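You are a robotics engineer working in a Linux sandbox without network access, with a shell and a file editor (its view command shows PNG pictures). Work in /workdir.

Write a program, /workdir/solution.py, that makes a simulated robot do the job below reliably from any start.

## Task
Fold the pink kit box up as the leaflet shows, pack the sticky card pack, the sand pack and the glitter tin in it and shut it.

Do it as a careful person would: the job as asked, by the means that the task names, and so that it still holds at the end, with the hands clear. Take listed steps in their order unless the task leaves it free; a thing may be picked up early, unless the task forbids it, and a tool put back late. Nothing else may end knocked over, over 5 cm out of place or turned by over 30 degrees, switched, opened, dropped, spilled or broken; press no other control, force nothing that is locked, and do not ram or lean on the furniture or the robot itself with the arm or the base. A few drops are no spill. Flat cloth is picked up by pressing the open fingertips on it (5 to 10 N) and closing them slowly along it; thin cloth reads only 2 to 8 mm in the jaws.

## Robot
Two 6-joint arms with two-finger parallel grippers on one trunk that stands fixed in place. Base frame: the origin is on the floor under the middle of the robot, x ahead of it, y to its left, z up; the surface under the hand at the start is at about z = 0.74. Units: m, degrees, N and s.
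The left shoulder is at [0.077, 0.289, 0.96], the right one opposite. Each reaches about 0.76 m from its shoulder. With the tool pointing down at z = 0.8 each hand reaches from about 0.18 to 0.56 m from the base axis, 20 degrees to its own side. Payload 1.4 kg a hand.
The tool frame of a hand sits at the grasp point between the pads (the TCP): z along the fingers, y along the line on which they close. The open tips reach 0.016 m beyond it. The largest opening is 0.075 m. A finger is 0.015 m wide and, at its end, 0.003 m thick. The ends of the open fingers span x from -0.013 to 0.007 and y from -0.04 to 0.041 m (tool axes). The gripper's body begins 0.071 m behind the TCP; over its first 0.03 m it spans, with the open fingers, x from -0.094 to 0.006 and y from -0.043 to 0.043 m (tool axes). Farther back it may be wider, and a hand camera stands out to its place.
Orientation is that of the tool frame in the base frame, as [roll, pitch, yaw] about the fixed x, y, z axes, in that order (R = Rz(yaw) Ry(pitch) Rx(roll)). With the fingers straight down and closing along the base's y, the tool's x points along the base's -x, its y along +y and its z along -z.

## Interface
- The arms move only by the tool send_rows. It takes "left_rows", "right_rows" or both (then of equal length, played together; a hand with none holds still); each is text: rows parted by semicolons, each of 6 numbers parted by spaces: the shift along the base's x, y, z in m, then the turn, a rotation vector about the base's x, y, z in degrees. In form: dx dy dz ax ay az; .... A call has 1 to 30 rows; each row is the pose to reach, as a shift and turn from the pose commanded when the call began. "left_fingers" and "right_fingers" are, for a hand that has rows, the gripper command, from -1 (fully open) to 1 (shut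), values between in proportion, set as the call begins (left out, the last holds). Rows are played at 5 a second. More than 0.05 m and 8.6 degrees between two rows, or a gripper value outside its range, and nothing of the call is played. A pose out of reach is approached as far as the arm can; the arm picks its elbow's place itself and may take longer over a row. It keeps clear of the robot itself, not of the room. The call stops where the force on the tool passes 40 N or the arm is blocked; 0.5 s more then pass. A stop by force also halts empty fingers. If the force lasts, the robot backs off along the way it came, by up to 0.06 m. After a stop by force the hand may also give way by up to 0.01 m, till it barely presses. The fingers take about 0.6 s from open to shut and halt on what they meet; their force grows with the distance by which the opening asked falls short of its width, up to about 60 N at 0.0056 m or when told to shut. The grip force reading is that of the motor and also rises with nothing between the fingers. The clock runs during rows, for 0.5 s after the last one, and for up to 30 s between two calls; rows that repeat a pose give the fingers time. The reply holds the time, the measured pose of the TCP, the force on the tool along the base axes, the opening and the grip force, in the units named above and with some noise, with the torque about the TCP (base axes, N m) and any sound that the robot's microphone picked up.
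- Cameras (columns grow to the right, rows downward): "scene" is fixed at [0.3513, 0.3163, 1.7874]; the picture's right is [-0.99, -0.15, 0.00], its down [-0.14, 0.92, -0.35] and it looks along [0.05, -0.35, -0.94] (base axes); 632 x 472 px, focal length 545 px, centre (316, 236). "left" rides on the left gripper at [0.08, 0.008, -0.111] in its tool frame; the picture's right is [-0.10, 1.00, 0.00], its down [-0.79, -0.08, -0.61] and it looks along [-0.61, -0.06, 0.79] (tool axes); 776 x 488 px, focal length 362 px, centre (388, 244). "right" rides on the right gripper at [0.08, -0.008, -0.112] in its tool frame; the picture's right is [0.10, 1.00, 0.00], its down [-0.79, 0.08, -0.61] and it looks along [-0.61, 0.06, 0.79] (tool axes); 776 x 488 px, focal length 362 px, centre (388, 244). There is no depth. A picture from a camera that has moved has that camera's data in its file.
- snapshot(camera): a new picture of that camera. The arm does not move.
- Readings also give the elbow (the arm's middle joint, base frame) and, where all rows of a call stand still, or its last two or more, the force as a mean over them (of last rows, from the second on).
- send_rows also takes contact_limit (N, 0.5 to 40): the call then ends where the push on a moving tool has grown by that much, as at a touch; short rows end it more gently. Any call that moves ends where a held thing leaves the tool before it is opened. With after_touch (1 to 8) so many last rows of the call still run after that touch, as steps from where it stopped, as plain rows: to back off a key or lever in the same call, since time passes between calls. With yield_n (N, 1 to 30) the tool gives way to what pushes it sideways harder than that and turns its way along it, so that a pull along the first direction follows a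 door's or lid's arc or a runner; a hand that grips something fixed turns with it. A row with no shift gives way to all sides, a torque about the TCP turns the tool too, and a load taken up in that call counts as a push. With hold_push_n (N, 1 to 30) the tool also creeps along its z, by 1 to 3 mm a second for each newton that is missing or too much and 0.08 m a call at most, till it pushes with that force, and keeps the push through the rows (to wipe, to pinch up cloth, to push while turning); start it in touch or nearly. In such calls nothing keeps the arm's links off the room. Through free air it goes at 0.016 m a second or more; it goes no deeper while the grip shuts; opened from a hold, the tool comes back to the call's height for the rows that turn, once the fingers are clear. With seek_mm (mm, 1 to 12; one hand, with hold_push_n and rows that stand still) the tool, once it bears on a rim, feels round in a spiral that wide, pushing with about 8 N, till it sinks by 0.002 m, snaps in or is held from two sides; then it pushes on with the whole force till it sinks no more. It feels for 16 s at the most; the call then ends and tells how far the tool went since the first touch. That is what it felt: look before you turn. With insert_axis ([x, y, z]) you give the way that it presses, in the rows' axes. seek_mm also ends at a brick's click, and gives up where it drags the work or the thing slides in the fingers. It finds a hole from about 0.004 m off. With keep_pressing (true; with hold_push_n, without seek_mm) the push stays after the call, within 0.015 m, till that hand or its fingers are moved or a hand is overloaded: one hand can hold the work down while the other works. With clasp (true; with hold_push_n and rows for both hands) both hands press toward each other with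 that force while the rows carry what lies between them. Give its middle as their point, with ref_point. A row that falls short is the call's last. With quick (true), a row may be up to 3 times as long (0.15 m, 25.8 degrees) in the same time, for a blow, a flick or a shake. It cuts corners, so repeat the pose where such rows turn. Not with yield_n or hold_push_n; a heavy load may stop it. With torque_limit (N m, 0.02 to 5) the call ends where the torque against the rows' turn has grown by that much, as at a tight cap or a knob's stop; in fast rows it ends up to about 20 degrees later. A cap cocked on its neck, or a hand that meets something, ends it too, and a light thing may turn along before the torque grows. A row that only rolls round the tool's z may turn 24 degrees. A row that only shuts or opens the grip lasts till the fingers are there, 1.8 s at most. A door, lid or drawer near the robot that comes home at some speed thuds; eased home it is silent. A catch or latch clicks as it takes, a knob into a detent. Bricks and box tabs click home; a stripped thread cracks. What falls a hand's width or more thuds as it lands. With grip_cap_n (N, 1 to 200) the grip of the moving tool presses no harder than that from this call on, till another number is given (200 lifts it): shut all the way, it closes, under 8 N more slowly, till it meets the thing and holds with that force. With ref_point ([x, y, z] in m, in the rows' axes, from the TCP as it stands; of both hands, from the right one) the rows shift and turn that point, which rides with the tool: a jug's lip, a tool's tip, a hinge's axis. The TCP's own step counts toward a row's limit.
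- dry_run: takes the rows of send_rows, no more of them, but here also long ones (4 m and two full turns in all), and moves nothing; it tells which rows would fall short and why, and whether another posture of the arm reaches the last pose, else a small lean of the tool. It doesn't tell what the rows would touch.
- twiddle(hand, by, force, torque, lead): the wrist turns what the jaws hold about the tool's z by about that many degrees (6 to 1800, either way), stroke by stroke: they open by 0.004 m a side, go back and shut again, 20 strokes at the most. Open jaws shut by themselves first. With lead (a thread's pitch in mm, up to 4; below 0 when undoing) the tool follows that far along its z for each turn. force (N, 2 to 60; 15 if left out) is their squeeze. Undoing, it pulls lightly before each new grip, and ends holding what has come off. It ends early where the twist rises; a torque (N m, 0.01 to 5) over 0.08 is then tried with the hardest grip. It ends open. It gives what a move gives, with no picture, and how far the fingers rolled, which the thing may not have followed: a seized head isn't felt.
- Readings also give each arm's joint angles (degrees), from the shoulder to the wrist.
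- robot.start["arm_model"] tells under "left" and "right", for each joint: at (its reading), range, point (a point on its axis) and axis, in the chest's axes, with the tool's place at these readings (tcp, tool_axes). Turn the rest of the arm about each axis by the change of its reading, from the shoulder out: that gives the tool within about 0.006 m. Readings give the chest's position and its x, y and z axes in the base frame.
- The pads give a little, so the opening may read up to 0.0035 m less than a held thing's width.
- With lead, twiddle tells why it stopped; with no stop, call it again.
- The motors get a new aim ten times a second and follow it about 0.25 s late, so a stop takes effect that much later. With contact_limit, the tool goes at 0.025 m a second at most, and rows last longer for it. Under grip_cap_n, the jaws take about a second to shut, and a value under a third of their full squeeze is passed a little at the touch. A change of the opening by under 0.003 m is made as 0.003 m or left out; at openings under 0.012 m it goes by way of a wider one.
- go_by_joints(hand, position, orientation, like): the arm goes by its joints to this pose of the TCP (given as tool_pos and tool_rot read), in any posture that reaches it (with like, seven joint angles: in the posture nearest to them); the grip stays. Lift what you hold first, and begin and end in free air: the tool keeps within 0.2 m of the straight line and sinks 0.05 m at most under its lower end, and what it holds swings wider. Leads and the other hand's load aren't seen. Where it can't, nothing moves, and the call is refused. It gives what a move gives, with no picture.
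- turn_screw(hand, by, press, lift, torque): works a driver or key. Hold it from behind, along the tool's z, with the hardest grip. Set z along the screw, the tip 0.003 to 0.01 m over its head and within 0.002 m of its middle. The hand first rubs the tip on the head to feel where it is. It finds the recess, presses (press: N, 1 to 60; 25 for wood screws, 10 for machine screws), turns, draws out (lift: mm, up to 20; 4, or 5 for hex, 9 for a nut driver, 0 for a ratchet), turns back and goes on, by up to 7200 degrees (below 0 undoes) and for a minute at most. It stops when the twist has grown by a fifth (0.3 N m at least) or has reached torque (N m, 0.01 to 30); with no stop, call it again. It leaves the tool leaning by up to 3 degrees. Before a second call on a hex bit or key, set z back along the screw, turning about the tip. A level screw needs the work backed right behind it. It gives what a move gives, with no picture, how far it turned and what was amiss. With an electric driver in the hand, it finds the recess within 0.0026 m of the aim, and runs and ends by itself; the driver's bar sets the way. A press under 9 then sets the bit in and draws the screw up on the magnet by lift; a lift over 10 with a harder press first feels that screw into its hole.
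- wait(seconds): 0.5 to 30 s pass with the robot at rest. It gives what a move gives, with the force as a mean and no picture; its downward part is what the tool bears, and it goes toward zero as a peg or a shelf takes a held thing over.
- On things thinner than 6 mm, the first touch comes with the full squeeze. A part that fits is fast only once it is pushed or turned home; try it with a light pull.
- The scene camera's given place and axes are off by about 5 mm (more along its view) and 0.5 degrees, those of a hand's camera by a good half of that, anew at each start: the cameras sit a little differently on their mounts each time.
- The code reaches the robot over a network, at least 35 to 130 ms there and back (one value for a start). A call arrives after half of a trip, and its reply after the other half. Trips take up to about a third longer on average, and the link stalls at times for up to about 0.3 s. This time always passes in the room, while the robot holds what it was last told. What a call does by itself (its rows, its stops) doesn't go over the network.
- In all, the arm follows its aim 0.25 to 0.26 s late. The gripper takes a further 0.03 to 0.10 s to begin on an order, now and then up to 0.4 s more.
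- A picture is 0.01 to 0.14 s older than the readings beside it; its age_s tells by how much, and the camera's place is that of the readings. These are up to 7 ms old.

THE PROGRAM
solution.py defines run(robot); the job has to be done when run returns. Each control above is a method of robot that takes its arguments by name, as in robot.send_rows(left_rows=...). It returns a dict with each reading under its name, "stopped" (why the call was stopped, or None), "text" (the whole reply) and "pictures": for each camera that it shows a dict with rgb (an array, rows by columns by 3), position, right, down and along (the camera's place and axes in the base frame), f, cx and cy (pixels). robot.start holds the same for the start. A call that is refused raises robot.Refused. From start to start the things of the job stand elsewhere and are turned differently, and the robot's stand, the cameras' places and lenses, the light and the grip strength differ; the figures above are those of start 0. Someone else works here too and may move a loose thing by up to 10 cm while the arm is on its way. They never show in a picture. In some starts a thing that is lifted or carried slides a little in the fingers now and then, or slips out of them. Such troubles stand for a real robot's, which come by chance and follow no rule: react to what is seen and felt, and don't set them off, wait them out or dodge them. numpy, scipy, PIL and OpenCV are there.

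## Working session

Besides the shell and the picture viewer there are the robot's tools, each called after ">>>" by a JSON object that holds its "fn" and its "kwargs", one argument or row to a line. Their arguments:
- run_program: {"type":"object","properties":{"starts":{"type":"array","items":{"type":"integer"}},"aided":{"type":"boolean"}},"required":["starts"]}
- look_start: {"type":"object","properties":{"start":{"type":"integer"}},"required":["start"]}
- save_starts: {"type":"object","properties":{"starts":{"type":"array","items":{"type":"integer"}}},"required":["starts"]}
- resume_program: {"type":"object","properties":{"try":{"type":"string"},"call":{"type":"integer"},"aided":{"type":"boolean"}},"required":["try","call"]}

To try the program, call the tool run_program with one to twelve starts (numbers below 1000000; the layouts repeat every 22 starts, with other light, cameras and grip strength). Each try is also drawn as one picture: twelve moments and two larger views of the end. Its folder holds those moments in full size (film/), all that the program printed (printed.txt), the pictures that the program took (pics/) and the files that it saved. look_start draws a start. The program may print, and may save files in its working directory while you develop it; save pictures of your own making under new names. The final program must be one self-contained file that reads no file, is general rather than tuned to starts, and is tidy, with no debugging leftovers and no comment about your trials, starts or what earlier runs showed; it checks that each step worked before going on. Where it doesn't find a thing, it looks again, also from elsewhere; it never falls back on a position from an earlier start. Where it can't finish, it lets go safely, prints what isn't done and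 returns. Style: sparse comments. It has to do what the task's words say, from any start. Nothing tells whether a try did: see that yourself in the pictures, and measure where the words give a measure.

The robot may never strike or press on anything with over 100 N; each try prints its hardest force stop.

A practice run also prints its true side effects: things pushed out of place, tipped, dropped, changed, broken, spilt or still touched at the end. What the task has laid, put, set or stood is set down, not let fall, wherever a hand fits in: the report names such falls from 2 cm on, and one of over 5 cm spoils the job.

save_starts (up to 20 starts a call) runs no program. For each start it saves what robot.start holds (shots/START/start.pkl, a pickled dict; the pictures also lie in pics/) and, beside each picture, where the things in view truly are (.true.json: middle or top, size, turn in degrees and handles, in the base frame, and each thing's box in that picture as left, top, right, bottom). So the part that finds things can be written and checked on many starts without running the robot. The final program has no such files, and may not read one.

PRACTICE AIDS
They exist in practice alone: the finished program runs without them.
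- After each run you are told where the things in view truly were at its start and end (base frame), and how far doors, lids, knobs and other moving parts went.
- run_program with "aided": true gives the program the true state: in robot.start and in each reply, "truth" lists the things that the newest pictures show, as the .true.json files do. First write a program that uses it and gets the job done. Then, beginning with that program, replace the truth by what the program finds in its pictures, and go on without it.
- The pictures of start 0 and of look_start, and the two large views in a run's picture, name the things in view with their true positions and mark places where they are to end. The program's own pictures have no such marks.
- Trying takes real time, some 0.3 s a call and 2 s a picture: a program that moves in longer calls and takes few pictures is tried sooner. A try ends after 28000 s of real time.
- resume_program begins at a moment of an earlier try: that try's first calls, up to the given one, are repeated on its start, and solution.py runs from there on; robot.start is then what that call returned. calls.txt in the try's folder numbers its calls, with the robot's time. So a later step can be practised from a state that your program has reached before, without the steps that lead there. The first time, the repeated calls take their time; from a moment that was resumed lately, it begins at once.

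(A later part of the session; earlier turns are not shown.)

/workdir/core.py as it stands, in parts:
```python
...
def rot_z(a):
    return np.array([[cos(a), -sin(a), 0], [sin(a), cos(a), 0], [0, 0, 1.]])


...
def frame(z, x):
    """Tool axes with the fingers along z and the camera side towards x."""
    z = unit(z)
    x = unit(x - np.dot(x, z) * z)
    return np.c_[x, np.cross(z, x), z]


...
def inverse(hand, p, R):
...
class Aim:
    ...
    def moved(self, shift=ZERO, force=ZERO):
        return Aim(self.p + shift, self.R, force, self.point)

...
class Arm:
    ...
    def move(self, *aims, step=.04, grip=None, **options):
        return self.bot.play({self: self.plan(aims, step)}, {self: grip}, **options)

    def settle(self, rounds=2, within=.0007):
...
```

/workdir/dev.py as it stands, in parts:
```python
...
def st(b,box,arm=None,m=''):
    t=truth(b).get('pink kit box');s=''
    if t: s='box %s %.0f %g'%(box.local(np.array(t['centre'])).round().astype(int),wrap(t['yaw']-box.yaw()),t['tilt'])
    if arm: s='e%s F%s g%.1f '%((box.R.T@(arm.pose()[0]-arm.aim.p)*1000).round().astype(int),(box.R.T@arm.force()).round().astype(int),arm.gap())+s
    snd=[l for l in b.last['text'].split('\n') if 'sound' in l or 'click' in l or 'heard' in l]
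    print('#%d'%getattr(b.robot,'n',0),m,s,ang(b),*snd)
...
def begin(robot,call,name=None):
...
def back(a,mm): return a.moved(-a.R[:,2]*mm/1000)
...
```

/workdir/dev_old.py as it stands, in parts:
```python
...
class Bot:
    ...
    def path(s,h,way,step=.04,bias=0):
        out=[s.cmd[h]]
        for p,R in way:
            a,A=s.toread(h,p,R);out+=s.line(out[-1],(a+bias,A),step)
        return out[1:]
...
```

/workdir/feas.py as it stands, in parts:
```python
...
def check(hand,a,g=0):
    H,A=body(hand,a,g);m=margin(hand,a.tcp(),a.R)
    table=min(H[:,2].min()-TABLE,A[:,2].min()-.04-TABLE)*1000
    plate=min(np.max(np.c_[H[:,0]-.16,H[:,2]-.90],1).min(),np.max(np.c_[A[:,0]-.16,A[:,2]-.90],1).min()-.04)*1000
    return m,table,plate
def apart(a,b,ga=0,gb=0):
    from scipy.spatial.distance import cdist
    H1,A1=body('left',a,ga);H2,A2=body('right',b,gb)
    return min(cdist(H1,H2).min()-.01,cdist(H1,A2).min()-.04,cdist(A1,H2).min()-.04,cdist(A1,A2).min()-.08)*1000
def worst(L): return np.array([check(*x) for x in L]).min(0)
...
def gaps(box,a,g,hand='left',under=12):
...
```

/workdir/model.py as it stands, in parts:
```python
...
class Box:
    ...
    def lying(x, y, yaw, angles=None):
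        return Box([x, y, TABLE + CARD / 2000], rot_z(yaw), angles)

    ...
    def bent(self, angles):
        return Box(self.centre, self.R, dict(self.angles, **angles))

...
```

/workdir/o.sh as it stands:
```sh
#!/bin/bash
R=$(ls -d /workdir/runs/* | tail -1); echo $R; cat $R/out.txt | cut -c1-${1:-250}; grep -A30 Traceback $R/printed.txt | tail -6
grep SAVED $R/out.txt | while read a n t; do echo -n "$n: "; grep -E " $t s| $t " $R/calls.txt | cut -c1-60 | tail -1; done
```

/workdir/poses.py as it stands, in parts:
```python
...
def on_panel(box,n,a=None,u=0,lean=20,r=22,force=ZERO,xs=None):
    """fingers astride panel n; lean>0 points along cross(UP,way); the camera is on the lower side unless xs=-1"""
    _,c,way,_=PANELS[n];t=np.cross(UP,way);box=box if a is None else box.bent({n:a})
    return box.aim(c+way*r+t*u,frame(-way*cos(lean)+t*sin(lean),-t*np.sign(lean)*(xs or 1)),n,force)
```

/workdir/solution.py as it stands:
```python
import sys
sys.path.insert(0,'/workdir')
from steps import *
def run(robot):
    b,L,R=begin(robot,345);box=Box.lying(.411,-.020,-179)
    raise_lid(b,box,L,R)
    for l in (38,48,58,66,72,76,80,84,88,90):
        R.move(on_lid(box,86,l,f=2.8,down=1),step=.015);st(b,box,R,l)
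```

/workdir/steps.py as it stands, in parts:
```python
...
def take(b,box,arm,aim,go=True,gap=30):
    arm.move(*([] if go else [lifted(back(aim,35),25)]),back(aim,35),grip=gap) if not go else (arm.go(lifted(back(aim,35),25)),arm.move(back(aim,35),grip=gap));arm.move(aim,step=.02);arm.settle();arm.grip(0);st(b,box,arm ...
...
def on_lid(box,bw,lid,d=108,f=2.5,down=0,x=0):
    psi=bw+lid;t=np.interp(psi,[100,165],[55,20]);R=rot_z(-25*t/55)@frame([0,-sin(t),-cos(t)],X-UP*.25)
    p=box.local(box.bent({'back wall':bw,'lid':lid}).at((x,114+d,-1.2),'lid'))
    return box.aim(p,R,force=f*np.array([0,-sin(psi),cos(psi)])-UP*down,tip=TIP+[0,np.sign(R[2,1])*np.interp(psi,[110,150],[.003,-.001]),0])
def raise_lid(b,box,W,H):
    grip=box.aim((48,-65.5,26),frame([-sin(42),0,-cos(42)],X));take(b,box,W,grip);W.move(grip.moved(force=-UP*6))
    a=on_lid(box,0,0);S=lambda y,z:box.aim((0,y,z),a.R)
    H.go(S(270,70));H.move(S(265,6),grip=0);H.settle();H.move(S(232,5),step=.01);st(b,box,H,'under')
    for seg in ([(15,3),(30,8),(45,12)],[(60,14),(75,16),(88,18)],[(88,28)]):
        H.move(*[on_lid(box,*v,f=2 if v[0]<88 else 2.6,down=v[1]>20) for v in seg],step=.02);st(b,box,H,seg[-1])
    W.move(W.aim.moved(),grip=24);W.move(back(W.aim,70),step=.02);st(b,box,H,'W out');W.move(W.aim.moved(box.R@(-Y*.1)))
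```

```bash
cd /workdir; cat > tmp/scan.py <<'E'
import sys;sys.path.insert(0,'/workdir')
from steps import *
box=Box.lying(.411,-.020,-179)
for t in (55,40,20):
  for yo in (-40,-25,-15,0,15,30):
    for xs,k in ((1,0),(1,-.25),(1,.25),(-1,0)):
        R=rot_z(yo)@frame([0,-sin(t),-cos(t)],X*xs+UP*k);a=box.aim((0,250,6),R)
        q=inverse('right',a.tcp(),a.R);print(t,yo,xs,k,q,np.round(feas.check('right',a)))
E
python3 tmp/scan.py | head -80
```

```text
55 -40 1 0 [-20.84  42.69 130.28 -16.96  38.89  29.76] [37. 19. 92.]
55 -40 1 -0.25 [-19.9   41.09 130.65 -16.79  39.28  19.55] [37. 18. 91.]
55 -40 1 0.25 [-21.69  44.17 130.32 -17.51  38.55  40.09] [37.  6. 90.]
55 -40 -1 0 [ -13.88   38.74  152.68  -42.64   42.13 -140.74] [-23.  19.  48.]
55 -25 1 0 [-20.12  47.92 113.3   13.26  35.19   6.75] [ 33.  19. 105.]
55 -25 1 -0.25 [-19.27  46.32 114.1   12.87  35.28  -3.37] [ 33.  18. 107.]
55 -25 1 0.25 [-20.95  49.32 112.97  13.35  35.12  16.89] [ 33.   6. 106.]
55 -25 -1 0 [ -18.8    38.88  138.1    -4.36   35.34 -170.99] [-53.  19.  82.]
55 -15 1 0 [-18.86  53.31 100.6   32.99  35.29  -8.43] [ 33.  19. 119.]
55 -15 1 -0.25 [-18.09  51.66 101.69  32.47  35.21 -18.68] [ 33.  18. 121.]
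55 -15 1 0.25 [-19.65  54.73 100.03  33.25  35.4    1.78] [ 33.   6. 118.]
55 -15 -1 0 [-20.37  43.04 126.06  19.89  35.5  168.99] [-51.  19.  98.]
55 0 1 0 [-16.15  62.88  80.69  59.26  38.49 -28.28] [ 29.  19. 136.]
55 0 1 -0.25 [-15.5   61.11  82.28  58.69  38.24 -38.89] [ 29.  18. 133.]
55 0 1 0.25 [-16.87  64.39  79.68  59.59  38.77 -17.77] [ 28.   6. 134.]
55 0 -1 0 [-20.76  51.49 107.96  48.44  40.47 145.17] [-27.  19. 116.]
55 15 1 0 [-12.73  73.41  59.74  81.32  44.09 -43.71] [  7.  19. 126.]
55 15 1 -0.25 [-12.2   71.29  62.24  80.48  43.79 -54.65] [  8.  18. 124.]
55 15 1 0.25 [-13.37  75.2   57.92  81.89  44.45 -32.88] [  6.   6. 128.]
55 15 -1 0 [-19.46  60.02  90.68  68.94  48.15 128.85] [-11.  19. 122.]
55 30 1 0 [ -8.84  86.78  33.   102.68  51.02 -55.49] [-15.  19. 140.]
55 30 1 -0.25 [ -8.42  83.12  38.83 100.26  50.74 -66.67] [-12.  18. 139.]
55 30 1 0.25 [ -9.39  90.57  26.93 105.28  51.4  -44.44] [-17.   6. 140.]
55 30 -1 0 [-17.    68.48  73.33  84.89  56.76 117.31] [  1.  19. 117.]
40 -40 1 0 [-15.59  36.55 126.37  -1.36  53.85  29.47] [ 49.  28. 103.]
40 -40 1 -0.25 [-14.67  35.78 126.13  -0.98  54.15  21.42] [49. 27. 99.]
40 -40 1 0.25 [-16.44  37.21 126.87  -1.92  53.59  37.6 ] [ 48.  28. 109.]
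40 -40 -1 0 [  -7.24   27.8   148.42  -20.05   56.87 -141.06] [-23.  28.  65.]
40 -25 1 0 [-15.09  41.89 113.53  17.18  50.58  11.56] [ 49.  28. 112.]
40 -25 1 -0.25 [-14.22  41.03 113.69  17.16  50.7    3.56] [ 49.  27. 112.]
40 -25 1 0.25 [-15.95  42.61 113.66  17.03  50.47  19.59] [ 48.  28. 114.]
40 -25 -1 0 [ -12.13   30.6   138.37    1.24   51.02 -164.66] [-47.  28.  95.]
40 -15 1 0 [-14.12  46.12 104.38  29.6   50.    -0.15] [ 48.  28. 123.]
40 -15 1 -0.25 [-13.29  45.17 104.82  29.41  50.    -8.2 ] [ 48.  27. 126.]
40 -15 1 0.25 [-14.95  46.91 104.25  29.63  50.01   7.9 ] [ 48.  28. 123.]
40 -15 -1 0 [-14.15  34.05 130.16  15.92  50.   179.8 ] [-62.  28. 103.]
40 0 1 0 [-11.92  53.04  90.29  47.3   51.21 -16.67] [ 41.  28. 147.]
40 0 1 -0.25 [-11.18  51.94  91.18  46.93  51.07 -24.87] [ 41.  27. 147.]
40 0 1 0.25 [-12.69  53.98  89.74  47.51  51.35  -8.51] [ 40.  28. 144.]
40 0 -1 0 [-15.52  40.54 116.93  35.95  51.96 158.83] [-41.  28. 119.]
40 15 1 0 [ -9.07  60.17  76.29  63.11  54.39 -31.41] [ 25.  28. 141.]
40 15 1 -0.25 [ -8.44  58.85  77.72  62.57  54.18 -39.81] [ 25.  27. 138.]
40 15 1 0.25 [ -9.76  61.32  75.21  63.51  54.63 -23.08] [ 24.  28. 143.]
40 15 -1 0 [-15.29  47.48 103.55  52.52  56.68 141.57] [-24.  28. 137.]
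40 30 1 0 [ -5.77  67.11  62.83  76.73  59.01 -44.29] [ 11.  28. 123.]
40 30 1 -0.25 [ -5.25  65.47  65.    75.92  58.78 -52.88] [ 12.  27. 130.]
40 30 1 0.25 [ -6.36  68.57  61.    77.41  59.28 -35.78] [ 11.  28. 124.]
40 30 -1 0 [-13.85  54.28  90.38  65.96  62.89 127.6 ] [-10.  28. 147.]
20 -40 1 0 [ -7.53  35.06 116.48  17.71  73.04  33.08] [ 59.  37. 124.]
20 -40 1 -0.25 [ -7.02  35.08 115.99  18.01  73.14  28.72] [ 59.  37. 121.]
20 -40 1 0.25 [ -8.02  35.   117.03  17.36  72.95  37.46] [ 58.  37. 128.]
20 -40 -1 0 [   2.19   24.14  136.94    5.44   75.09 -137.04] [-19.  37. 101.]
20 -25 1 0 [ -6.87  38.81 109.04  26.03  70.92  18.16] [ 62.  37. 126.]
20 -25 1 -0.25 [ -6.33  38.73 108.79  26.18  70.98  13.84] [ 62.  37. 125.]
20 -25 1 0.25 [ -7.4   38.86 109.36  25.84  70.87  22.49] [ 62.  37. 127.]
20 -25 -1 0 [  -1.55   25.9   133.24   12.95   71.57 -156.26] [-38.  37. 115.]
20 -15 1 0 [ -6.06  41.38 104.02  31.73  70.2    8.45] [ 56.  37. 131.]
20 -15 1 -0.25 [ -5.52  41.2  103.95  31.78  70.23   4.13] [ 56.  37. 132.]
20 -15 1 0.25 [ -6.59  41.5  104.18  31.64  70.17  12.77] [ 56.  37. 132.]
20 -15 -1 0 [  -3.63   27.7   129.76   18.79   70.34 -168.98] [-51.  37. 118.]
20 0 1 0 [-4.39 45.14 96.72 40.1  70.09 -5.73] [ 48.  37. 146.]
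20 0 1 -0.25 [ -3.87  44.84  96.92  40.01  70.08 -10.07] [ 48.  37. 146.]
20 0 1 0.25 [-4.9  45.4  96.61 40.14 70.11 -1.39] [ 48.  37. 145.]
20 0 -1 0 [ -5.95  31.12 123.43  27.97  70.15 172.61] [-55.  37. 121.]
20 15 1 0 [ -2.3   48.6   90.09  47.83  71.05 -19.39] [ 40.  37. 147.]
20 15 1 -0.25 [ -1.83  48.16  90.59  47.62  71.   -23.78] [ 40.  37. 148.]
20 15 1 0.25 [ -2.78  49.    89.69  48.    71.11 -15.01] [ 40.  37. 148.]
20 15 -1 0 [ -7.25  35.06 116.28  36.83  71.68 155.43] [-37.  37. 143.]
20 30 1 0 [  0.08  51.51  84.6   54.49  72.94 -32.51] [ 34.  37. 158.]
20 30 1 -0.25 [  0.49  50.92  85.39  54.16  72.86 -36.98] [ 34.  37. 156.]
20 30 1 0.25 [ -0.35  52.04  83.9   54.77  73.02 -28.07] [ 33.  37. 159.]
20 30 -1 0 [ -7.57  39.17 108.8   44.82  74.49 139.68] [-22.  37. 137.]
```

```bash
cd /workdir; python3 mock.py 2>&1 | tail -20; cat tmp/out.txt | tail
```

```text
Traceback (most recent call last):
  File "/workdir/mock.py", line 24, in <module>
    runpy.run_path('/workdir/solution.py')['run'](M());print('mock ok',file=sys.stderr)
    ~~~~~~~~~~~~~~~~~~~~~~~~~~~~~~~~~~~~~~~~~~~~~^^^^^
  File "/workdir/solution.py", line 6, in run
    raise_lid(b,box,L,R)
    ~~~~~~~~~^^^^^^^^^^^
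  File "/workdir/steps.py", line 148, in raise_lid
    H.go(S(270,70));H.move(S(265,6),grip=0);H.settle();H.move(S(232,5),step=.01);st(b,box,H,'under')
    ~~~~^^^^^^^^^^^
  File "/workdir/core.py", line 256, in go
    start, q = self.wanted, self.solve(aim)
                            ~~~~~~~~~~^^^^^
  File "/workdir/core.py", line 218, in solve
    raise Failed('a pose is out of reach %s' % q)
core.Failed: a pose is out of reach [  22.72   52.66   84.81   84.32  123.35 -130.62]
#351 taken e[-1  2 -1] F[ 2 -1  4] g2.0  
```

```bash
cd /workdir; sed -i 's/S=lambda y,z:box.aim((0,y,z),a.R)/S=lambda y,z:box.aim((0,y,z),box.R.T@a.R)/' steps.py; python3 mock.py 2>&1 | tail -20
```

```text
MOCK ['left'] [46. 63. -9. 73.] [6, 151]
MOCK ['left'] [ 26. 101. -11. 111.] [6, 151]
mock ok
```

```bash
cd /workdir; sed -i "s/W.move(back(W.aim,70),step=.02);st(b,box,H,'W out');W.move(W.aim.moved(box.R@(-Y\*.1)))/W.move(lifted(back(W.aim,42),8),step=.02);st(b,box,H,'W out');W.move(W.aim.moved(box.R@(-Y*.1)))/" steps.py; python3 mock.py 2>&1 | tail -20
```

```text
MOCK ['left'] [47. 63. 10. 72.] [6, 151]
MOCK ['left'] [ 28.  88.   8. 104.] [6, 151]
mock ok
```

>>> {"fn": "resume_program", "kwargs": {
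  "try": "047_start1",
  "call": 345,
  "aided": true
}}

```text
start 1: the program ran to its end; ended at 516 s after 28 calls; force stops 0; side effects: kit box lid is still touched; kit box flap is still touched; picture: runs/049_start1/film.png
truly, at the start (base frame, m): pink kit box middle [0.416, -0.038, 0.741], turned -92.0 degrees; sticky card pack middle [0.37, -0.352, 0.748], turned 7.0 degrees; pink kit box inside top [0.417, -0.038, 0.743], turned -92.0 degrees; sand pack middle [0.609, 0.262, 0.749], turned 132.0 degrees; glitter tin middle [0.383, 0.231, 0.749], turned -76.0 degrees; pink kit box right front ear middle [0.319, -0.134, 0.741], turned to -0.0 degrees (shut 90.0, open 0.0); pink kit box right side middle [0.413, -0.137, 0.741], turned to -0.0 degrees (shut 90.0, open 0.0); pink kit box front wall middle [0.324, -0.035, 0.741], turned to -0.0 degrees (shut 90.0, open 0.0); pink kit box right back ear middle [0.504, -0.139, 0.741], turned to 0.0 degrees (shut 90.0, open 0.0); pink kit box wall top middle [0.298, -0.035, 0.741], turned to -0.0 degrees (shut 90.0, open 0.0); pink kit box left front ear middle [0.324, 0.064, 0.741], turned to -0.0 degrees (shut 90.0, open 0.0); pink kit box inner wall middle [0.273, -0.034, 0.741], turned to 0.0 degrees (shut 90.0, open 0.0); pink kit box left side middle [0.419, 0.061, 0.741], turned to -0.0 degrees (shut 90.0, open 0.0); pink kit box back wall middle [0.507, -0.04, 0.741], turned to -0.0 degrees (shut 90.0, open 0.0); pink kit box right lid wing middle [0.594, -0.132, 0.741], turned to 0.0 degrees (shut 90.0, open 0.0); pink kit box left back ear middle [0.51, 0.058, 0.741], turned to 0.0 degrees (shut 90.0, open 0.0)
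truly, at the end (base frame, m): pink kit box middle [0.401, 0.095, 0.741], turned -173.0 degrees; sticky card pack middle [0.43, 0.107, 0.751], turned 8.0 degrees; pink kit box inside top [0.401, 0.094, 0.743], turned -173.0 degrees; sand pack middle [0.362, 0.081, 0.752], turned 98.0 degrees; pink kit box lid middle [0.411, 0.021, 0.85], turned to -6.7 degrees (shut 90.0, open 0.0); pink kit box lid flap middle [0.409, 0.032, 0.914], turned to 96.4 degrees (shut 90.0, open 0.0); pink kit box right lid wing middle [0.334, 0.027, 0.855], turned to 77.0 degrees (shut 90.0, open 0.0); pink kit box wall top middle [0.392, 0.161, 0.787], turned to 78.1 degrees (shut 90.0, open 0.0); pink kit box back wall middle [0.41, 0.027, 0.764], turned to 90.9 degrees (shut 90.0, open 0.0); pink kit box right side middle [0.325, 0.085, 0.764], turned to 88.7 degrees (shut 90.0, open 0.0); pink kit box left lid wing middle [0.484, 0.047, 0.855], turned to 77.1 degrees (shut 90.0, open 0.0); pink kit box inner wall middle [0.393, 0.157, 0.766], turned to 100.8 degrees (shut 90.0, open 0.0); pink kit box front wall middle [0.392, 0.164, 0.764], turned to 89.5 degrees (shut 90.0, open 0.0); pink kit box left side middle [0.477, 0.105, 0.764], turned to 89.3 degrees (shut 90.0, open 0.0)
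truly, parts that move: pink kit box right front ear turns from 90 (shut) to 0 (open) degrees: -0 at the start, -0 to -0 on the way, -0 at the end; pink kit box right side turns from 90 (shut) to 0 (open) degrees: -0 at the start, -0 to 88.7 on the way, 88.7 at the end; pink kit box front wall turns from 90 (shut) to 0 (open) degrees: -0 at the start, -0 to 90.3 on the way, 89.5 at the end; pink kit box right back ear turns from 90 (shut) to 0 (open) degrees: 0 at the start, 0 to 96.7 on the way, 96.7 at the end; pink kit box wall top turns from 90 (shut) to 0 (open) degrees: -0 at the start, -0 to 79.1 on the way, 78.1 at the end; pink kit box left front ear turns from 90 (shut) to 0 (open) degrees: -0 at the start, -0 to -0 on the way, -0 at the end; pink kit box inner wall turns from 90 (shut) to 0 (open) degrees: 0 at the start, 0 to 101.8 on the way, 100.8 at the end; pink kit box left side turns from 90 (shut) to 0 (open) degrees: -0 at the start, -0 to 89.3 on the way, 89.3 at the end
```

```bash
cd /workdir; ./o.sh 200
```

```text
/workdir/runs/049_start1
#351 taken e[-1  0 -1] F[0 0 0] g8.7 box [-1  1  1] 0 0 bw=5 fw=90 iw=102 lbe=91 llw=77 ls=89 rbe=94 rlw=77 rs=89 wt=79
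#357 under e[2 0 1] F[-2 -3 -3] g0.0 box [0 1 1] 0 0 bw=5 fw=90 iw=102 llw=77 ls=89 lf=86 rbe=94 rlw=77 rs=89 wt=79
#358 (45, 12) e[1 0 1] F[-1 -3  0] g0.0 box [-1  0  1] 1 1 bw=42 fw=90 iw=102 llw=77 ls=89 l=13 lf=86 rbe=94 rlw=77 rs=89 wt=79
#359 (88, 18) e[ 3 -1  0] F[-1 -4 -2] g0.0 box [-1  0  1] 0 0 bw=91 fw=90 iw=102 llw=77 ls=89 l=12 lf=86 rbe=94 rlw=77 rs=89 wt=79
#360 (88, 28) e[ 1  0 -1] F[ 0 -2 -1] g0.0 box [-1  0  1] 0 0 bw=91 fw=90 iw=102 lbe=91 llw=77 l=22 lf=86 rbe=94 rlw=77 rs=89 wt=79
#362 W out e[ 2  1 -3] F[ 0 -1  0] g0.0 box [ -1 -12   0] 3 0 bw=91 fw=90 iw=101 lbe=91 llw=77 l=16 lf=86 rbe=94 rlw=77 rs=89 wt=78
#364 38 e[-1 -2  0] F[ 1 -1 -2] g0.0 box [  0 -36   0] 4 0 bw=89 fw=90 iw=101 lbe=91 llw=77 l=13 lf=86 rbe=94 rlw=77 rs=89 wt=78
#365 48 e[-1  0 -1] F[1 0 0] g0.0 box [  1 -57   0] 5 0 bw=87 fw=90 iw=101 lbe=91 llw=77 l=13 lf=86 rbe=94 rlw=77 rs=89 wt=78
#366 58 e[ 0  1 -2] F[ 0 -1 -1] g0.0 box [  5 -93   0] 6 0 bw=78 fw=90 iw=101 lbe=91 llw=77 l=11 lf=86 rbe=94 rlw=77 rs=89 wt=78
#367 66 e[ 0  2 -3] F[0 0 0] g0.0 box [  6 -96   0] 5 0 bw=81 fw=90 iw=101 lbe=91 llw=77 l=11 lf=86 rbe=94 rlw=77 rs=89 wt=78
#368 72 e[ 0  2 -2] F[ 0 -1 -2] g0.0 box [   8 -115    0] 7 0 bw=74 fw=90 iw=101 lbe=91 llw=77 l=10 lf=86 rbe=94 rlw=77 rs=89 wt=78
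#369 76 e[3 1 3] F[-1 -2 -5] g0.0 box [   8 -115    0] 7 0 bw=74 fw=90 iw=101 lbe=91 llw=77 l=12 lf=86 rbe=94 rlw=77 rs=89 wt=78
#370 80 e[ 7 -1 11] F[ -3  -6 -17] g0.0 box [   8 -115    0] 7 0 bw=78 fw=90 iw=101 lbe=91 llw=77 l=9 lf=91 rbe=94 rlw=77 rs=89 wt=78
#371 84 e[ 9 -7 17] F[ -3  -5 -17] g0.0 box [   8 -115    0] 6 0 bw=90 fw=90 iw=101 lbe=91 llw=77 l=-6 lf=93 rbe=94 rlw=77 rs=89 wt=78
#372 88 e[11 -6 20] F[ -4  -7 -22] g0.0 box [   8 -115    0] 6 0 bw=91 fw=90 iw=101 lbe=94 llw=77 l=-6 lf=94 rbe=94 rlw=77 rs=89 wt=78
#373 90 e[13 -5 22] F[ -4  -9 -25] g0.0 box [   8 -115    0] 6 0 bw=91 fw=90 iw=101 lbe=96 llw=77 l=-7 lf=96 rbe=97 rlw=77 rs=89 wt=78
```

View /workdir/runs/049_start1/film.png

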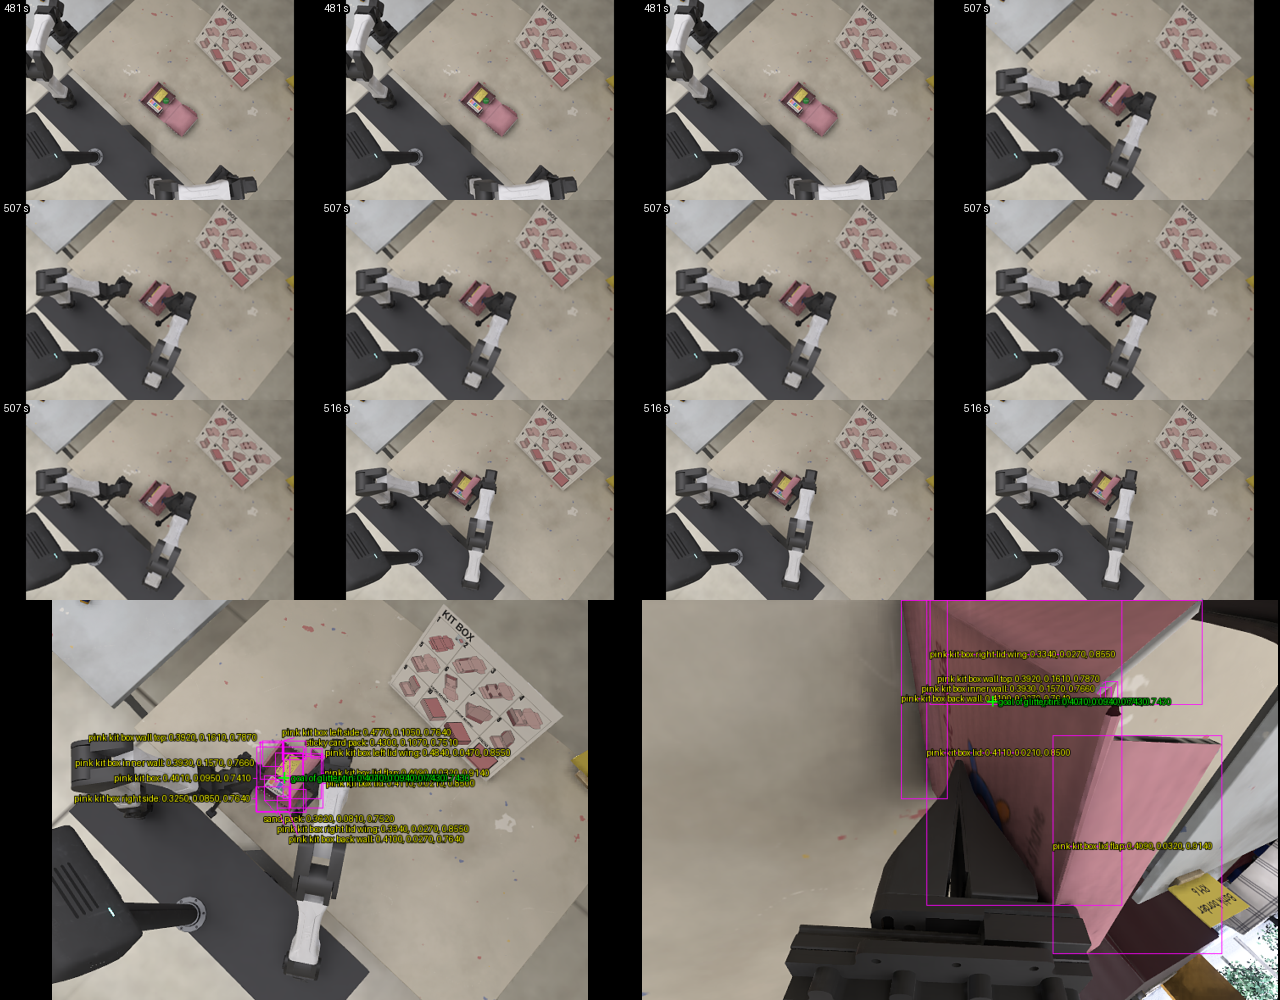

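```bash
cd /workdir; cat >> steps.py <<'E'
def edge_hold(box,t=30,f=ZERO,z=0):
    return box.aim((0,-69,45.5+z),frame([0,sin(t),-cos(t)],-Y),force=f,tip=np.array([.001,0,.016]))
def raise_lid(b,box,W,H):
    grip=box.aim((0,-65.5,24),frame([-sin(10),0,-cos(10)],X));take(b,box,W,grip);W.move(grip.moved(force=-UP*6))
    a=on_lid(box,0,0);S=lambda y,z:box.aim((0,y,z),box.R.T@a.R)
    H.go(S(270,70));H.move(S(265,6),grip=0);H.settle();H.move(S(232,5),step=.01);st(b,box,H,'under')
    for seg in ([(15,3),(30,8),(45,12)],[(60,14),(75,16),(88,14)],[(70,8),(50,5)]):
        H.move(*[on_lid(box,*v,f=2 if v[0]!=50 else 0) for v in seg],step=.02);st(b,box,H,seg[-1])
    W.move(W.aim.moved(),grip=24);W.move(back(W.aim,50),step=.02);st(b,box,H,'W out')
E
cat > solution.py <<'E'
import sys
sys.path.insert(0,'/workdir')
from steps import *
def run(robot):
    b,L,R=begin(robot,345);box=Box.lying(.411,-.020,-179)
    raise_lid(b,box,L,R)
    L.move(edge_hold(box,z=30),grip=75);L.move(edge_hold(box,z=6));L.settle();L.move(edge_hold(box,z=-1),step=.003);st(b,box,L,'edge')
    L.move(edge_hold(box,f=[0,3,-18]));st(b,box,L,'press')
    R.move(on_lid(box,70,10),on_lid(box,88,14))
    for l in (24,34,44,50):
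        R.move(on_lid(box,88,l,f=2.8,down=1),step=.015);st(b,box,R,l)
    L.move(edge_hold(box),L.aim.moved(box.R@(-Y*.03+UP*.01)));st(b,box,L,'free')
    for l in (58,66,72,76,80,84,88,90):
        R.move(on_lid(box,88,l,f=2.8,down=1),step=.015);st(b,box,R,l)
E
python3 mock.py
```

```text
mock ok
```

>>> {"fn": "resume_program", "kwargs": {
  "try": "047_start1",
  "call": 345,
  "aided": true
}}

```text
start 1: the program ran to its end; ended at 532 s after 37 calls; force stops 3, the hardest at 54 N; side effects: kit box lid is still touched; kit box flap is still touched; picture: runs/050_start1/film.png
truly, at the start (base frame, m): pink kit box middle [0.416, -0.038, 0.741], turned -92.0 degrees; sticky card pack middle [0.37, -0.352, 0.748], turned 7.0 degrees; pink kit box inside top [0.417, -0.038, 0.743], turned -92.0 degrees; sand pack middle [0.609, 0.262, 0.749], turned 132.0 degrees; glitter tin middle [0.383, 0.231, 0.749], turned -76.0 degrees; pink kit box right front ear middle [0.319, -0.134, 0.741], turned to -0.0 degrees (shut 90.0, open 0.0); pink kit box right side middle [0.413, -0.137, 0.741], turned to -0.0 degrees (shut 90.0, open 0.0); pink kit box front wall middle [0.324, -0.035, 0.741], turned to -0.0 degrees (shut 90.0, open 0.0); pink kit box right back ear middle [0.504, -0.139, 0.741], turned to 0.0 degrees (shut 90.0, open 0.0); pink kit box wall top middle [0.298, -0.035, 0.741], turned to -0.0 degrees (shut 90.0, open 0.0); pink kit box left front ear middle [0.324, 0.064, 0.741], turned to -0.0 degrees (shut 90.0, open 0.0); pink kit box inner wall middle [0.273, -0.034, 0.741], turned to 0.0 degrees (shut 90.0, open 0.0); pink kit box left side middle [0.419, 0.061, 0.741], turned to -0.0 degrees (shut 90.0, open 0.0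); pink kit box back wall middle [0.507, -0.04, 0.741], turned to -0.0 degrees (shut 90.0, open 0.0); pink kit box right lid wing middle [0.594, -0.132, 0.741], turned to 0.0 degrees (shut 90.0, open 0.0); pink kit box left back ear middle [0.51, 0.058, 0.741], turned to 0.0 degrees (shut 90.0, open 0.0)
truly, at the end (base frame, m): pink kit box middle [0.413, 0.037, 0.741], turned -179.0 degrees; sticky card pack middle [0.443, 0.044, 0.751], turned 2.0 degrees; pink kit box inside top [0.413, 0.035, 0.743], turned -179.0 degrees; pink kit box wall top middle [0.411, 0.103, 0.787], turned to 78.3 degrees (shut 90.0, open 0.0); pink kit box lid middle [0.413, 0.013, 0.833], turned to 43.2 degrees (shut 90.0, open 0.0); pink kit box lid flap middle [0.412, 0.063, 0.861], turned to 116.9 degrees (shut 90.0, open 0.0); pink kit box inner wall middle [0.411, 0.099, 0.766], turned to 100.6 degrees (shut 90.0, open 0.0); pink kit box front wall middle [0.411, 0.106, 0.764], turned to 89.5 degrees (shut 90.0, open 0.0); pink kit box right lid wing middle [0.336, 0.025, 0.823], turned to 72.5 degrees (shut 90.0, open 0.0); pink kit box right side middle [0.335, 0.035, 0.764], turned to 88.2 degrees (shut 90.0, open 0.0); pink kit box back wall middle [0.414, -0.032, 0.764], turned to 91.0 degrees (shut 90.0, open 0.0); pink kit box left side middle [0.49, 0.039, 0.764], turned to 88.2 degrees (shut 90.0, open 0.0)
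truly, parts that move: pink kit box right front ear turns from 90 (shut) to 0 (open) degrees: -0 at the start, -0 to -0 on the way, -0 at the end; pink kit box right side turns from 90 (shut) to 0 (open) degrees: -0 at the start, -0 to 88.7 on the way, 88.2 at the end; pink kit box front wall turns from 90 (shut) to 0 (open) degrees: -0 at the start, -0 to 90.6 on the way, 89.5 at the end; pink kit box right back ear turns from 90 (shut) to 0 (open) degrees: 0 at the start, 0 to 94.3 on the way, 94.3 at the end; pink kit box wall top turns from 90 (shut) to 0 (open) degrees: -0 at the start, -0 to 79.1 on the way, 78.3 at the end; pink kit box left front ear turns from 90 (shut) to 0 (open) degrees: -0 at the start, -0 to -0 on the way, -0 at the end; pink kit box inner wall turns from 90 (shut) to 0 (open) degrees: 0 at the start, 0 to 101.5 on the way, 100.6 at the end; pink kit box left side turns from 90 (shut) to 0 (open) degrees: -0 at the start, -0 to 89.3 on the way, 88.2 at the end
```

```bash
cd /workdir; ./o.sh 200
```

```text
/workdir/runs/050_start1
#351 taken e[ 1 -2 -1] F[0 0 0] g8.7 box [ 0 -1  0] 0 0 bw=5 fw=90 iw=101 lbe=91 llw=77 ls=89 rbe=94 rlw=77 rs=89 wt=79
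#357 under e[ 2 -1  1] F[-2 -1 -2] g0.0 box [ 0 -1  0] 0 0 fw=90 iw=101 lbe=91 llw=77 ls=89 lf=86 rbe=94 rlw=77 rs=89 wt=79
#358 (45, 12) e[1 0 1] F[-1 -3  0] g0.0 box [ 0 -1  1] 0 0 fw=90 iw=101 lbe=91 llw=77 ls=89 l=13 lf=86 rbe=94 rlw=77 rs=89 wt=79
#359 (88, 14) e[ 4 -1 -1] F[-2 -4 -2] g0.0 box [ 0 -1  0] 0 0 bw=88 fw=90 iw=102 llw=77 ls=89 l=10 lf=86 rbe=94 rlw=77 rs=89 wt=79
#360 (50, 5) e[-1  1 -1] F[ 0 -1  0] g0.0 box [ 0 -1  0] 0 0 fw=90 iw=102 lbe=91 llw=77 ls=89 l=3 lf=86 rbe=94 rlw=77 rs=89 wt=79
#362 W out e[ 0  1 -2] F[ 0 -1  0] g0.0 box [ 0 -1  0] 0 0 bw=49 fw=90 iw=101 llw=77 ls=89 l=3 lf=86 rbe=94 rlw=77 rs=89 wt=78
#367 edge e[ 1 -1 -1] F[ 0  0 -1] g74.7 box [ 0 -1  0] 0 0 bw=49 fw=90 iw=101 llw=77 ls=89 l=3 lf=86 rbe=94 rlw=77 rs=89 wt=78
#368 press e[ 1  1 -3] F[ 1  0 -9] g74.7 box [ 0 -1  0] 0 0 bw=49 fw=91 iw=101 llw=77 ls=89 l=3 lf=86 rbe=94 rlw=77 rs=89 wt=78
#370 24 e[-2 -2 -1] F[ 2  0 -1] g0.0 box [ 0 -1  0] 0 0 bw=91 fw=90 iw=101 llw=77 ls=89 l=18 lf=86 rbe=94 rlw=77 rs=89 wt=78
#371 34 e[-1 -1 -1] F[ 1  0 -1] g0.0 box [ 0 -1  0] 0 0 bw=91 fw=90 iw=101 llw=77 ls=89 l=28 lf=86 rbe=94 rlw=77 rs=89 wt=78
#372 44 e[-1 -1 -1] F[ 1  0 -2] g0.0 box [ 0 -1  0] 0 0 bw=91 fw=90 iw=101 llw=77 ls=89 l=38 lf=86 rbe=94 rlw=77 rs=89 wt=78
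#373 50 e[0 1 0] F[ 0 -3 -3] g0.0 box [ 0 -1  0] 0 0 bw=91 fw=90 iw=101 llw=77 ls=89 l=43 lf=89 rbe=94 rlw=77 rs=89 wt=78
#374 free e[-2 -1  0] F[1 0 0] g74.7 box [ 0 -1  0] 0 0 bw=91 fw=90 iw=101 lbe=93 llw=76 l=43 lf=87 rbe=94 rlw=77 rs=89 wt=78
#375 58 e[-3 -7  7] F[ 0 -3 -9] g0.0 box [ -3 -22   0] 1 0 bw=91 fw=90 iw=101 llw=75 ls=89 l=43 lf=87 rbe=94 rlw=76 rs=88 wt=78
#376 66 e[-2 -7 11] F[ -1  -5 -13] g0.0 box [ -4 -37   0] 1 0 bw=91 fw=90 iw=101 lbe=94 llw=74 ls=88 l=43 lf=89 rlw=74 rs=88 wt=78
#377 72 e[ -1 -13  21] F[ -2  -7 -22] g0.0 box [ -3 -47   0] 0 0 bw=91 fw=90 iw=101 lbe=96 llw=73 ls=88 l=43 lf=105 rlw=74 rs=88 wt=78
#378 76 e[ 2 -9 22] F[ -2 -10 -27] g0.0 box [ -3 -47   0] 0 0 bw=91 fw=90 iw=101 lbe=96 llw=73 ls=88 l=43 lf=105 rlw=74 rs=88 wt=78
#379 80 e[ 4 -8 29] F[ -3 -14 -35] g0.0 box [ -3 -47   0] 0 0 bw=91 fw=90 iw=101 lbe=97 llw=73 ls=88 l=43 lf=105 rlw=73 rs=88 wt=78
STOP stopped in row 1 (right hand): the force on the tool passed its limit at 43 N (the readings are from after the stop); the commanded pose is now the measured one []
#380 84 e[0 0 0] F[0 0 0] g0.0 box [ -3 -54   0] 0 0 bw=91 fw=90 iw=101 lbe=98 llw=73 ls=88 l=43 lf=116 rlw=73 rs=88 wt=78
STOP stopped in row 4 (right hand): the force on the tool passed its limit at 49 N (the readings are from after the stop); the commanded pose is now the measured one []
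#381 88 e[0 0 0] F[0 0 0] g0.0 box [ -3 -56   0] 0 0 bw=91 fw=90 iw=101 lbe=99 llw=72 ls=88 l=43 lf=117 rlw=73 rs=88 wt=78
STOP stopped in row 4 (right hand): the force on the tool passed its limit at 54 N (the readings are from after the stop); the commanded pose is now the measured one []
#382 90 e[0 0 0] F[0 0 0] g0.0 box [ -3 -57   0] 0 0 bw=91 fw=90 iw=101 lbe=99 llw=72 ls=88 l=43 lf=117 rlw=72 rs=88 wt=78
```

```bash
cd /workdir; cat runs/041_start1/out.txt | tail -5 | cut -c1-200; cat runs/042_start1/out.txt | head -8 | cut -c1-200; ls runs/042_start1; cat > tmp/scan.py <<'E'
import sys;sys.path.insert(0,'/workdir')
from steps import *
A={'back wall':49,'lid':3,'left side':89,'right side':89,'front wall':90,'wall top':79,'inner wall':101}
def wing(box,s,a,lean,y=203,r=20): return on_panel(box,HAND[s]+'lid wing',a,s*(y-178),-s*lean,r)
box=Box.lying(.5,0,120,A)
for lean in (40,50,60):
  for a in (140,150,155): print(lean,a,feas.gaps(box.bent({'right lid wing':a,'left lid wing':85}),wing(box,1,a,lean),2.1,'right'))
res=[]
for lean in (45,55,65):
 for x in (.4,.45,.5,.55):
  for y in (-.1,-.05,0,.05):
   for yaw in (100,115,130,145,160,175):
    box=Box.lying(x,y,yaw,A);W=max([box.aim((0,-65.5,24),frame([-xs*sin(l),0,-cos(l)],X*xs)) for l in (-20,-10,0,10,20) for xs in (1,-1)],key=lambda a:feas.check('left',a)[0])
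    P=[wing(box,s,a,lean) for s in (1,-1) for a in (20,55,90,120,150)]+[back(wing(box,s,a,lean),50) for s in (1,-1) for a in (20,88)]
    w=feas.worst([('right',p) for p in P]);ap=min(feas.apart(W,p) for p in P);wl=feas.check('left',W)
    res.append((min(w[0],wl[0],w[2]/2,ap/2),lean,x,y,yaw,*w,wl[0],ap))
res.sort(reverse=True);print(np.array(res[:20]).round(2))
E
python3 tmp/scan.py
```

```text
#184 taken e[-1 -1 -2] F[0 0 1] g8.5 box [0 0 2] 0 1 fw=90 iw=100 lbe=92 lfe=90 ls=89 rbe=94 rfe=90 rs=89 wt=80
#187 released e[-6 -1  1] F[ 2 -1  0] g25.1 box [-1 -1  2] 0 1 fw=90 iw=100 lbe=92 lfe=90 ls=89 rbe=94 rfe=90 rs=89 wt=80
#190 lifted e[-2 -1 -2] F[0 0 1] g8.5 box [-1 -1 34] 0 1 fw=90 iw=100 lbe=92 lfe=90 ls=89 rbe=94 rs=89 wt=80
#194 under e[1 0 0] F[0 1 0] g0.0 box [ 0 -2 35] 0 1 fw=90 iw=100 lbe=92 lfe=90 ls=89 rs=89 wt=80
#197 bent e[ 0 -2  1] F[1 2 3] g0.0 box [ 1 -3  1] 0 0 fw=90 iw=100 lbe=92 lfe=90 ls=89 l=14 lf=3 rs=89 wt=80
#198 off e[-2  1 -4] F[1 1 2] g0.0 box [ 1 -3  1] 0 0 bw=5 fw=90 iw=100 lbe=92 lfe=90 ls=89 rbe=94 rs=89 wt=80
#201 released e[-3  0 -2] F[0 0 8] g29.7 box [ 2 -3  0] 0 0 bw=5 fw=90 iw=100 lbe=92 lfe=90 ls=89 rbe=94 rs=89 wt=79
#209 taken e[ 0 -1  0] F[0 0 0] g2.1 box [-2  0  1] 0 0 bw=5 fw=90 iw=100 lbe=92 lfe=90 ls=89 rbe=94 rs=89 wt=79
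#213 carried e[ 1  2 -1] F[-1  0  0] g2.1 box [-6  1  1] 0 1 bw=5 fw=90 iw=100 lbe=92 lfe=90 ls=89 rbe=94 rs=89 wt=79
#215 released e[-2 -4  0] F[0 2 1] g25.1 box [-7  0  0] 0 0 bw=4 fw=90 iw=100 lbe=92 lfe=90 ls=89 rbe=94 rs=89 wt=79
calls.txt
film
film.png
out.txt
pics
printed.txt
solution.py
40 140 {'l': 6, 'rlw': 0}
40 150 {'l': 3, 'lf': 3, 'llw': 0, 'rlw': 0}
40 155 {'l': 2, 'lf': 0, 'llw': 0, 'rlw': 0}
50 140 {'l': 5, 'lf': 12, 'rlw': 0}
50 150 {'l': 3, 'lf': 0, 'llw': 1, 'rlw': 0}
50 155 {'l': 2, 'lf': 0, 'llw': 0, 'rlw': 0}
60 140 {'l': 5, 'lf': 4, 'rlw': 0}
60 150 {'l': 3, 'lf': 0, 'llw': 8, 'rlw': 0}
60 155 {'l': 1, 'lf': 0, 'llw': 4, 'rlw': 0}
[[ 19.29  65.     0.5    0.05 130.    28.78 132.84  38.59  38.8   46.05]
 [ 19.29  65.     0.5    0.   130.    30.75 132.84  38.59  25.48  55.66]
 [ 13.86  55.     0.5    0.   130.    13.87 123.07  27.71  25.48  29.82]
 [  9.97  65.     0.5    0.05 145.     9.97 132.84  33.01  49.14  83.73]
 [  9.21  55.     0.5    0.05 130.     9.21 123.07  27.71  38.8   22.47]
 [  8.82  65.     0.45   0.   115.    24.97 132.84  17.63  41.21  31.05]
 [  8.82  65.     0.45  -0.05 115.    32.24 132.84  17.63  24.19  37.83]
 [  5.61  55.     0.45  -0.05 115.    16.57 123.07  18.88  24.19  11.22]
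 [  4.39  65.     0.45   0.05 115.    15.01 132.84  17.63  49.33   8.78]
 [  4.17  65.     0.5    0.   145.     4.17 132.84  33.01  38.57  83.73]
 [  1.71  65.     0.45   0.05 145.    22.44 132.84   3.42  61.24  83.73]
 [  1.71  65.     0.45   0.05 130.    32.8  132.84   3.42  56.14  58.96]
 [  1.71  65.     0.45   0.   145.    16.9  132.84   3.42  57.49  83.73]
 [  1.71  65.     0.45   0.   130.    35.06 132.84   3.42  51.31  67.46]
 [  1.71  65.     0.45  -0.05 145.    10.53 132.84   3.42  47.81  83.73]
 [  1.71  65.     0.45  -0.05 130.    32.66 132.84   3.42  38.02  76.64]
 [  1.71  65.     0.45  -0.1  145.     3.25 132.84   3.42  30.61  83.73]
 [  1.71  65.     0.45  -0.1  130.    25.24 132.84   3.42  14.97  80.23]
 [  1.07  45.     0.45   0.   130.     5.31 105.65   2.14  51.31   6.44]
 [  0.69  55.     0.45   0.05 130.    16.71 123.07   1.38  56.14  28.41]]
```

```bash
cd /workdir; cat runs/042_start1/solution.py; cat runs/044_start1/solution.py | head -20; cat > tmp/scan.py <<'E'
import sys;sys.path.insert(0,'/workdir')
from steps import *
A={'back wall':49,'lid':3,'left side':89,'right side':89,'front wall':90,'wall top':79,'inner wall':101,'left lid wing':85,'right lid wing':85}
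def flap(box,bw,a,lean,xs): return on_panel(box.bent({'back wall':bw}),'lid flap',a,0,lean,18,xs=xs)
res=[]
for lean,xs in ((-15,1),(.1,1),(15,1),(30,1),(-.1,1),(15,-1)):
 for end in (10,25):
  for x in (.38,.42,.46):
   for y in (-.1,-.05,0,.05):
    for yaw in (150,165,180,195):
     box=Box.lying(x,y,yaw,A);W=max([box.aim((0,-65.5,24),frame([-s*sin(l),0,-cos(l)],X*s)) for l in (-20,0,10,20) for s in (1,-1)],key=lambda a:feas.check('left',a)[0])
     P=[flap(box,bw,a,lean,xs) for bw,a in ((49,0),(30,50),(end,100),(end,130),(30,75))];P+=[back(P[0],50),back(P[-1],50)]
     w=feas.worst([('right',p) for p in P]);ap=min(feas.apart(W,p) for p in P);wl=feas.check('left',W)
     res.append((min(w[0],wl[0],w[2]/2,ap/2),lean,xs,end,x,y,yaw,*w,wl[0],ap))
res.sort(reverse=True);print(np.array(res[:20]).round(2))
box=Box.lying(.42,0,180,A)
for lean in (.1,15,30): print(feas.gaps(box.bent({'back wall':10,'lid flap':130}),flap(box,10,130,lean,1),2.1,'right',under=30))
E
python3 tmp/scan.py
```

```text
import sys
sys.path.insert(0,'/workdir')
from steps import *
def run(robot):
    b,L,R=begin(robot,188);box=truebox(b)
    prebend(b,box,L,R);release(b,box,L,30);home(L);snap(b,'scene');box=truebox(b)
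    pose=lambda bx:on_side(bx,-1,89,y=30,lean=-30)
    take(b,box,R,pose(box));box=carry(b,box,R,Box.lying(.575,-.06,120,box.angles),pose);release(b,box,R);home(R);snap(b,'scene');box=truebox(b);print(box.centre,box.yaw())
    flapfold(b,box,R,'left lid wing',135,-12,28);home(R);snap(b,'scene');box=truebox(b)
    flapfold(b,box,R,'right lid wing',135,12,-12);home(R);snap(b,'scene');box=truebox(b);st(b,box,R)
import sys
sys.path.insert(0,'/workdir')
from steps import *
def run(robot):
    b,L,R=begin(robot,244);snap(b,'scene');box=Box.lying(.595,-.069,120,{'back wall':5})
    pose=lambda bx:on_side(bx,-1,89,y=28,lean=-30)
    take(b,box,R,pose(box));box=carry(b,box,R,Box.lying(.42,.0,180,box.angles),pose);release(b,box,R);box=truebox(b);home(R);print(box.centre*1000,box.yaw())
    flapfold(b,box,R,'lid flap',150,0,15);home(R);snap(b,'scene');box=truebox(b);print(box.centre*1000,box.yaw())
    pack(b,box,L,'sand pack',40,(-39,6),90);snap(b,'scene');box=truebox(b)
    pack(b,box,R,'sticky card pack',52,(26,-17),180);snap(b,'scene');box=truebox(b)
    pack(b,box,L,'glitter tin',37,(26,36),90);wait(b,.5);snap(b,'scene')
[[ 28.13  15.     1.    10.     0.42   0.05 195.    28.59  59.93 120.74  64.91  56.26]
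 [ 28.13  15.     1.    10.     0.46  -0.05 180.    32.86  59.93 138.05  52.54  56.26]
 [ 28.13  15.     1.    10.     0.42  -0.05 180.    34.23  59.93 107.38  57.37  56.26]
 [ 28.13  15.     1.    10.     0.38  -0.05 180.    34.82  59.93  80.33  60.99  56.26]
 [ 27.65  30.     1.    10.     0.38   0.05 195.    30.62  56.96  83.67  58.02  55.3 ]
 [ 27.41  15.     1.    10.     0.42   0.   180.    27.45  59.93 107.38  63.37  54.81]
 [ 27.33  30.     1.    10.     0.46  -0.1  180.    33.31  56.96 114.67  41.79  54.67]
 [ 27.33  30.     1.    10.     0.42  -0.1  180.    32.39  56.96  74.67  49.9   54.67]
 [ 27.33  30.     1.    10.     0.46   0.05 180.    29.46  56.96 114.67  63.79  54.67]
 [ 27.33  30.     1.    10.     0.42   0.05 180.    29.79  56.96  74.67  66.74  54.67]
 [ 27.33  30.     1.    10.     0.42  -0.1  195.    33.88  56.96 106.37  45.08  54.67]
 [ 27.33  30.     1.    10.     0.46   0.   180.    29.61  56.96 114.67  58.86  54.67]
 [ 27.33  30.     1.    10.     0.42   0.   180.    29.42  56.96  74.67  63.37  54.67]
 [ 27.33  30.     1.    10.     0.38  -0.1  195.    34.58  56.96  83.67  48.55  54.67]
 [ 27.33  30.     1.    10.     0.46  -0.05 180.    30.81  56.96 114.67  52.54  54.67]
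 [ 27.33  30.     1.    10.     0.46  -0.1  195.    31.48  56.96 114.98  39.98  54.67]
 [ 27.33  30.     1.    10.     0.42  -0.05 180.    30.14  56.96  74.67  57.37  54.67]
 [ 27.33  30.     1.    10.     0.42   0.05 195.    31.71  56.96 112.92  64.91  54.67]
 [ 27.33  30.     1.    10.     0.42  -0.05 195.    37.5   56.96 111.31  53.13  54.67]
 [ 27.33  30.     1.    10.     0.42   0.   195.    34.05  56.96 117.39  59.76  54.67]]
{'l': 9, 'lf': 0, 'llw': 18}
{'l': 8, 'lf': 0}
{'l': 7, 'lf': 0, 'rlw': 29}
```

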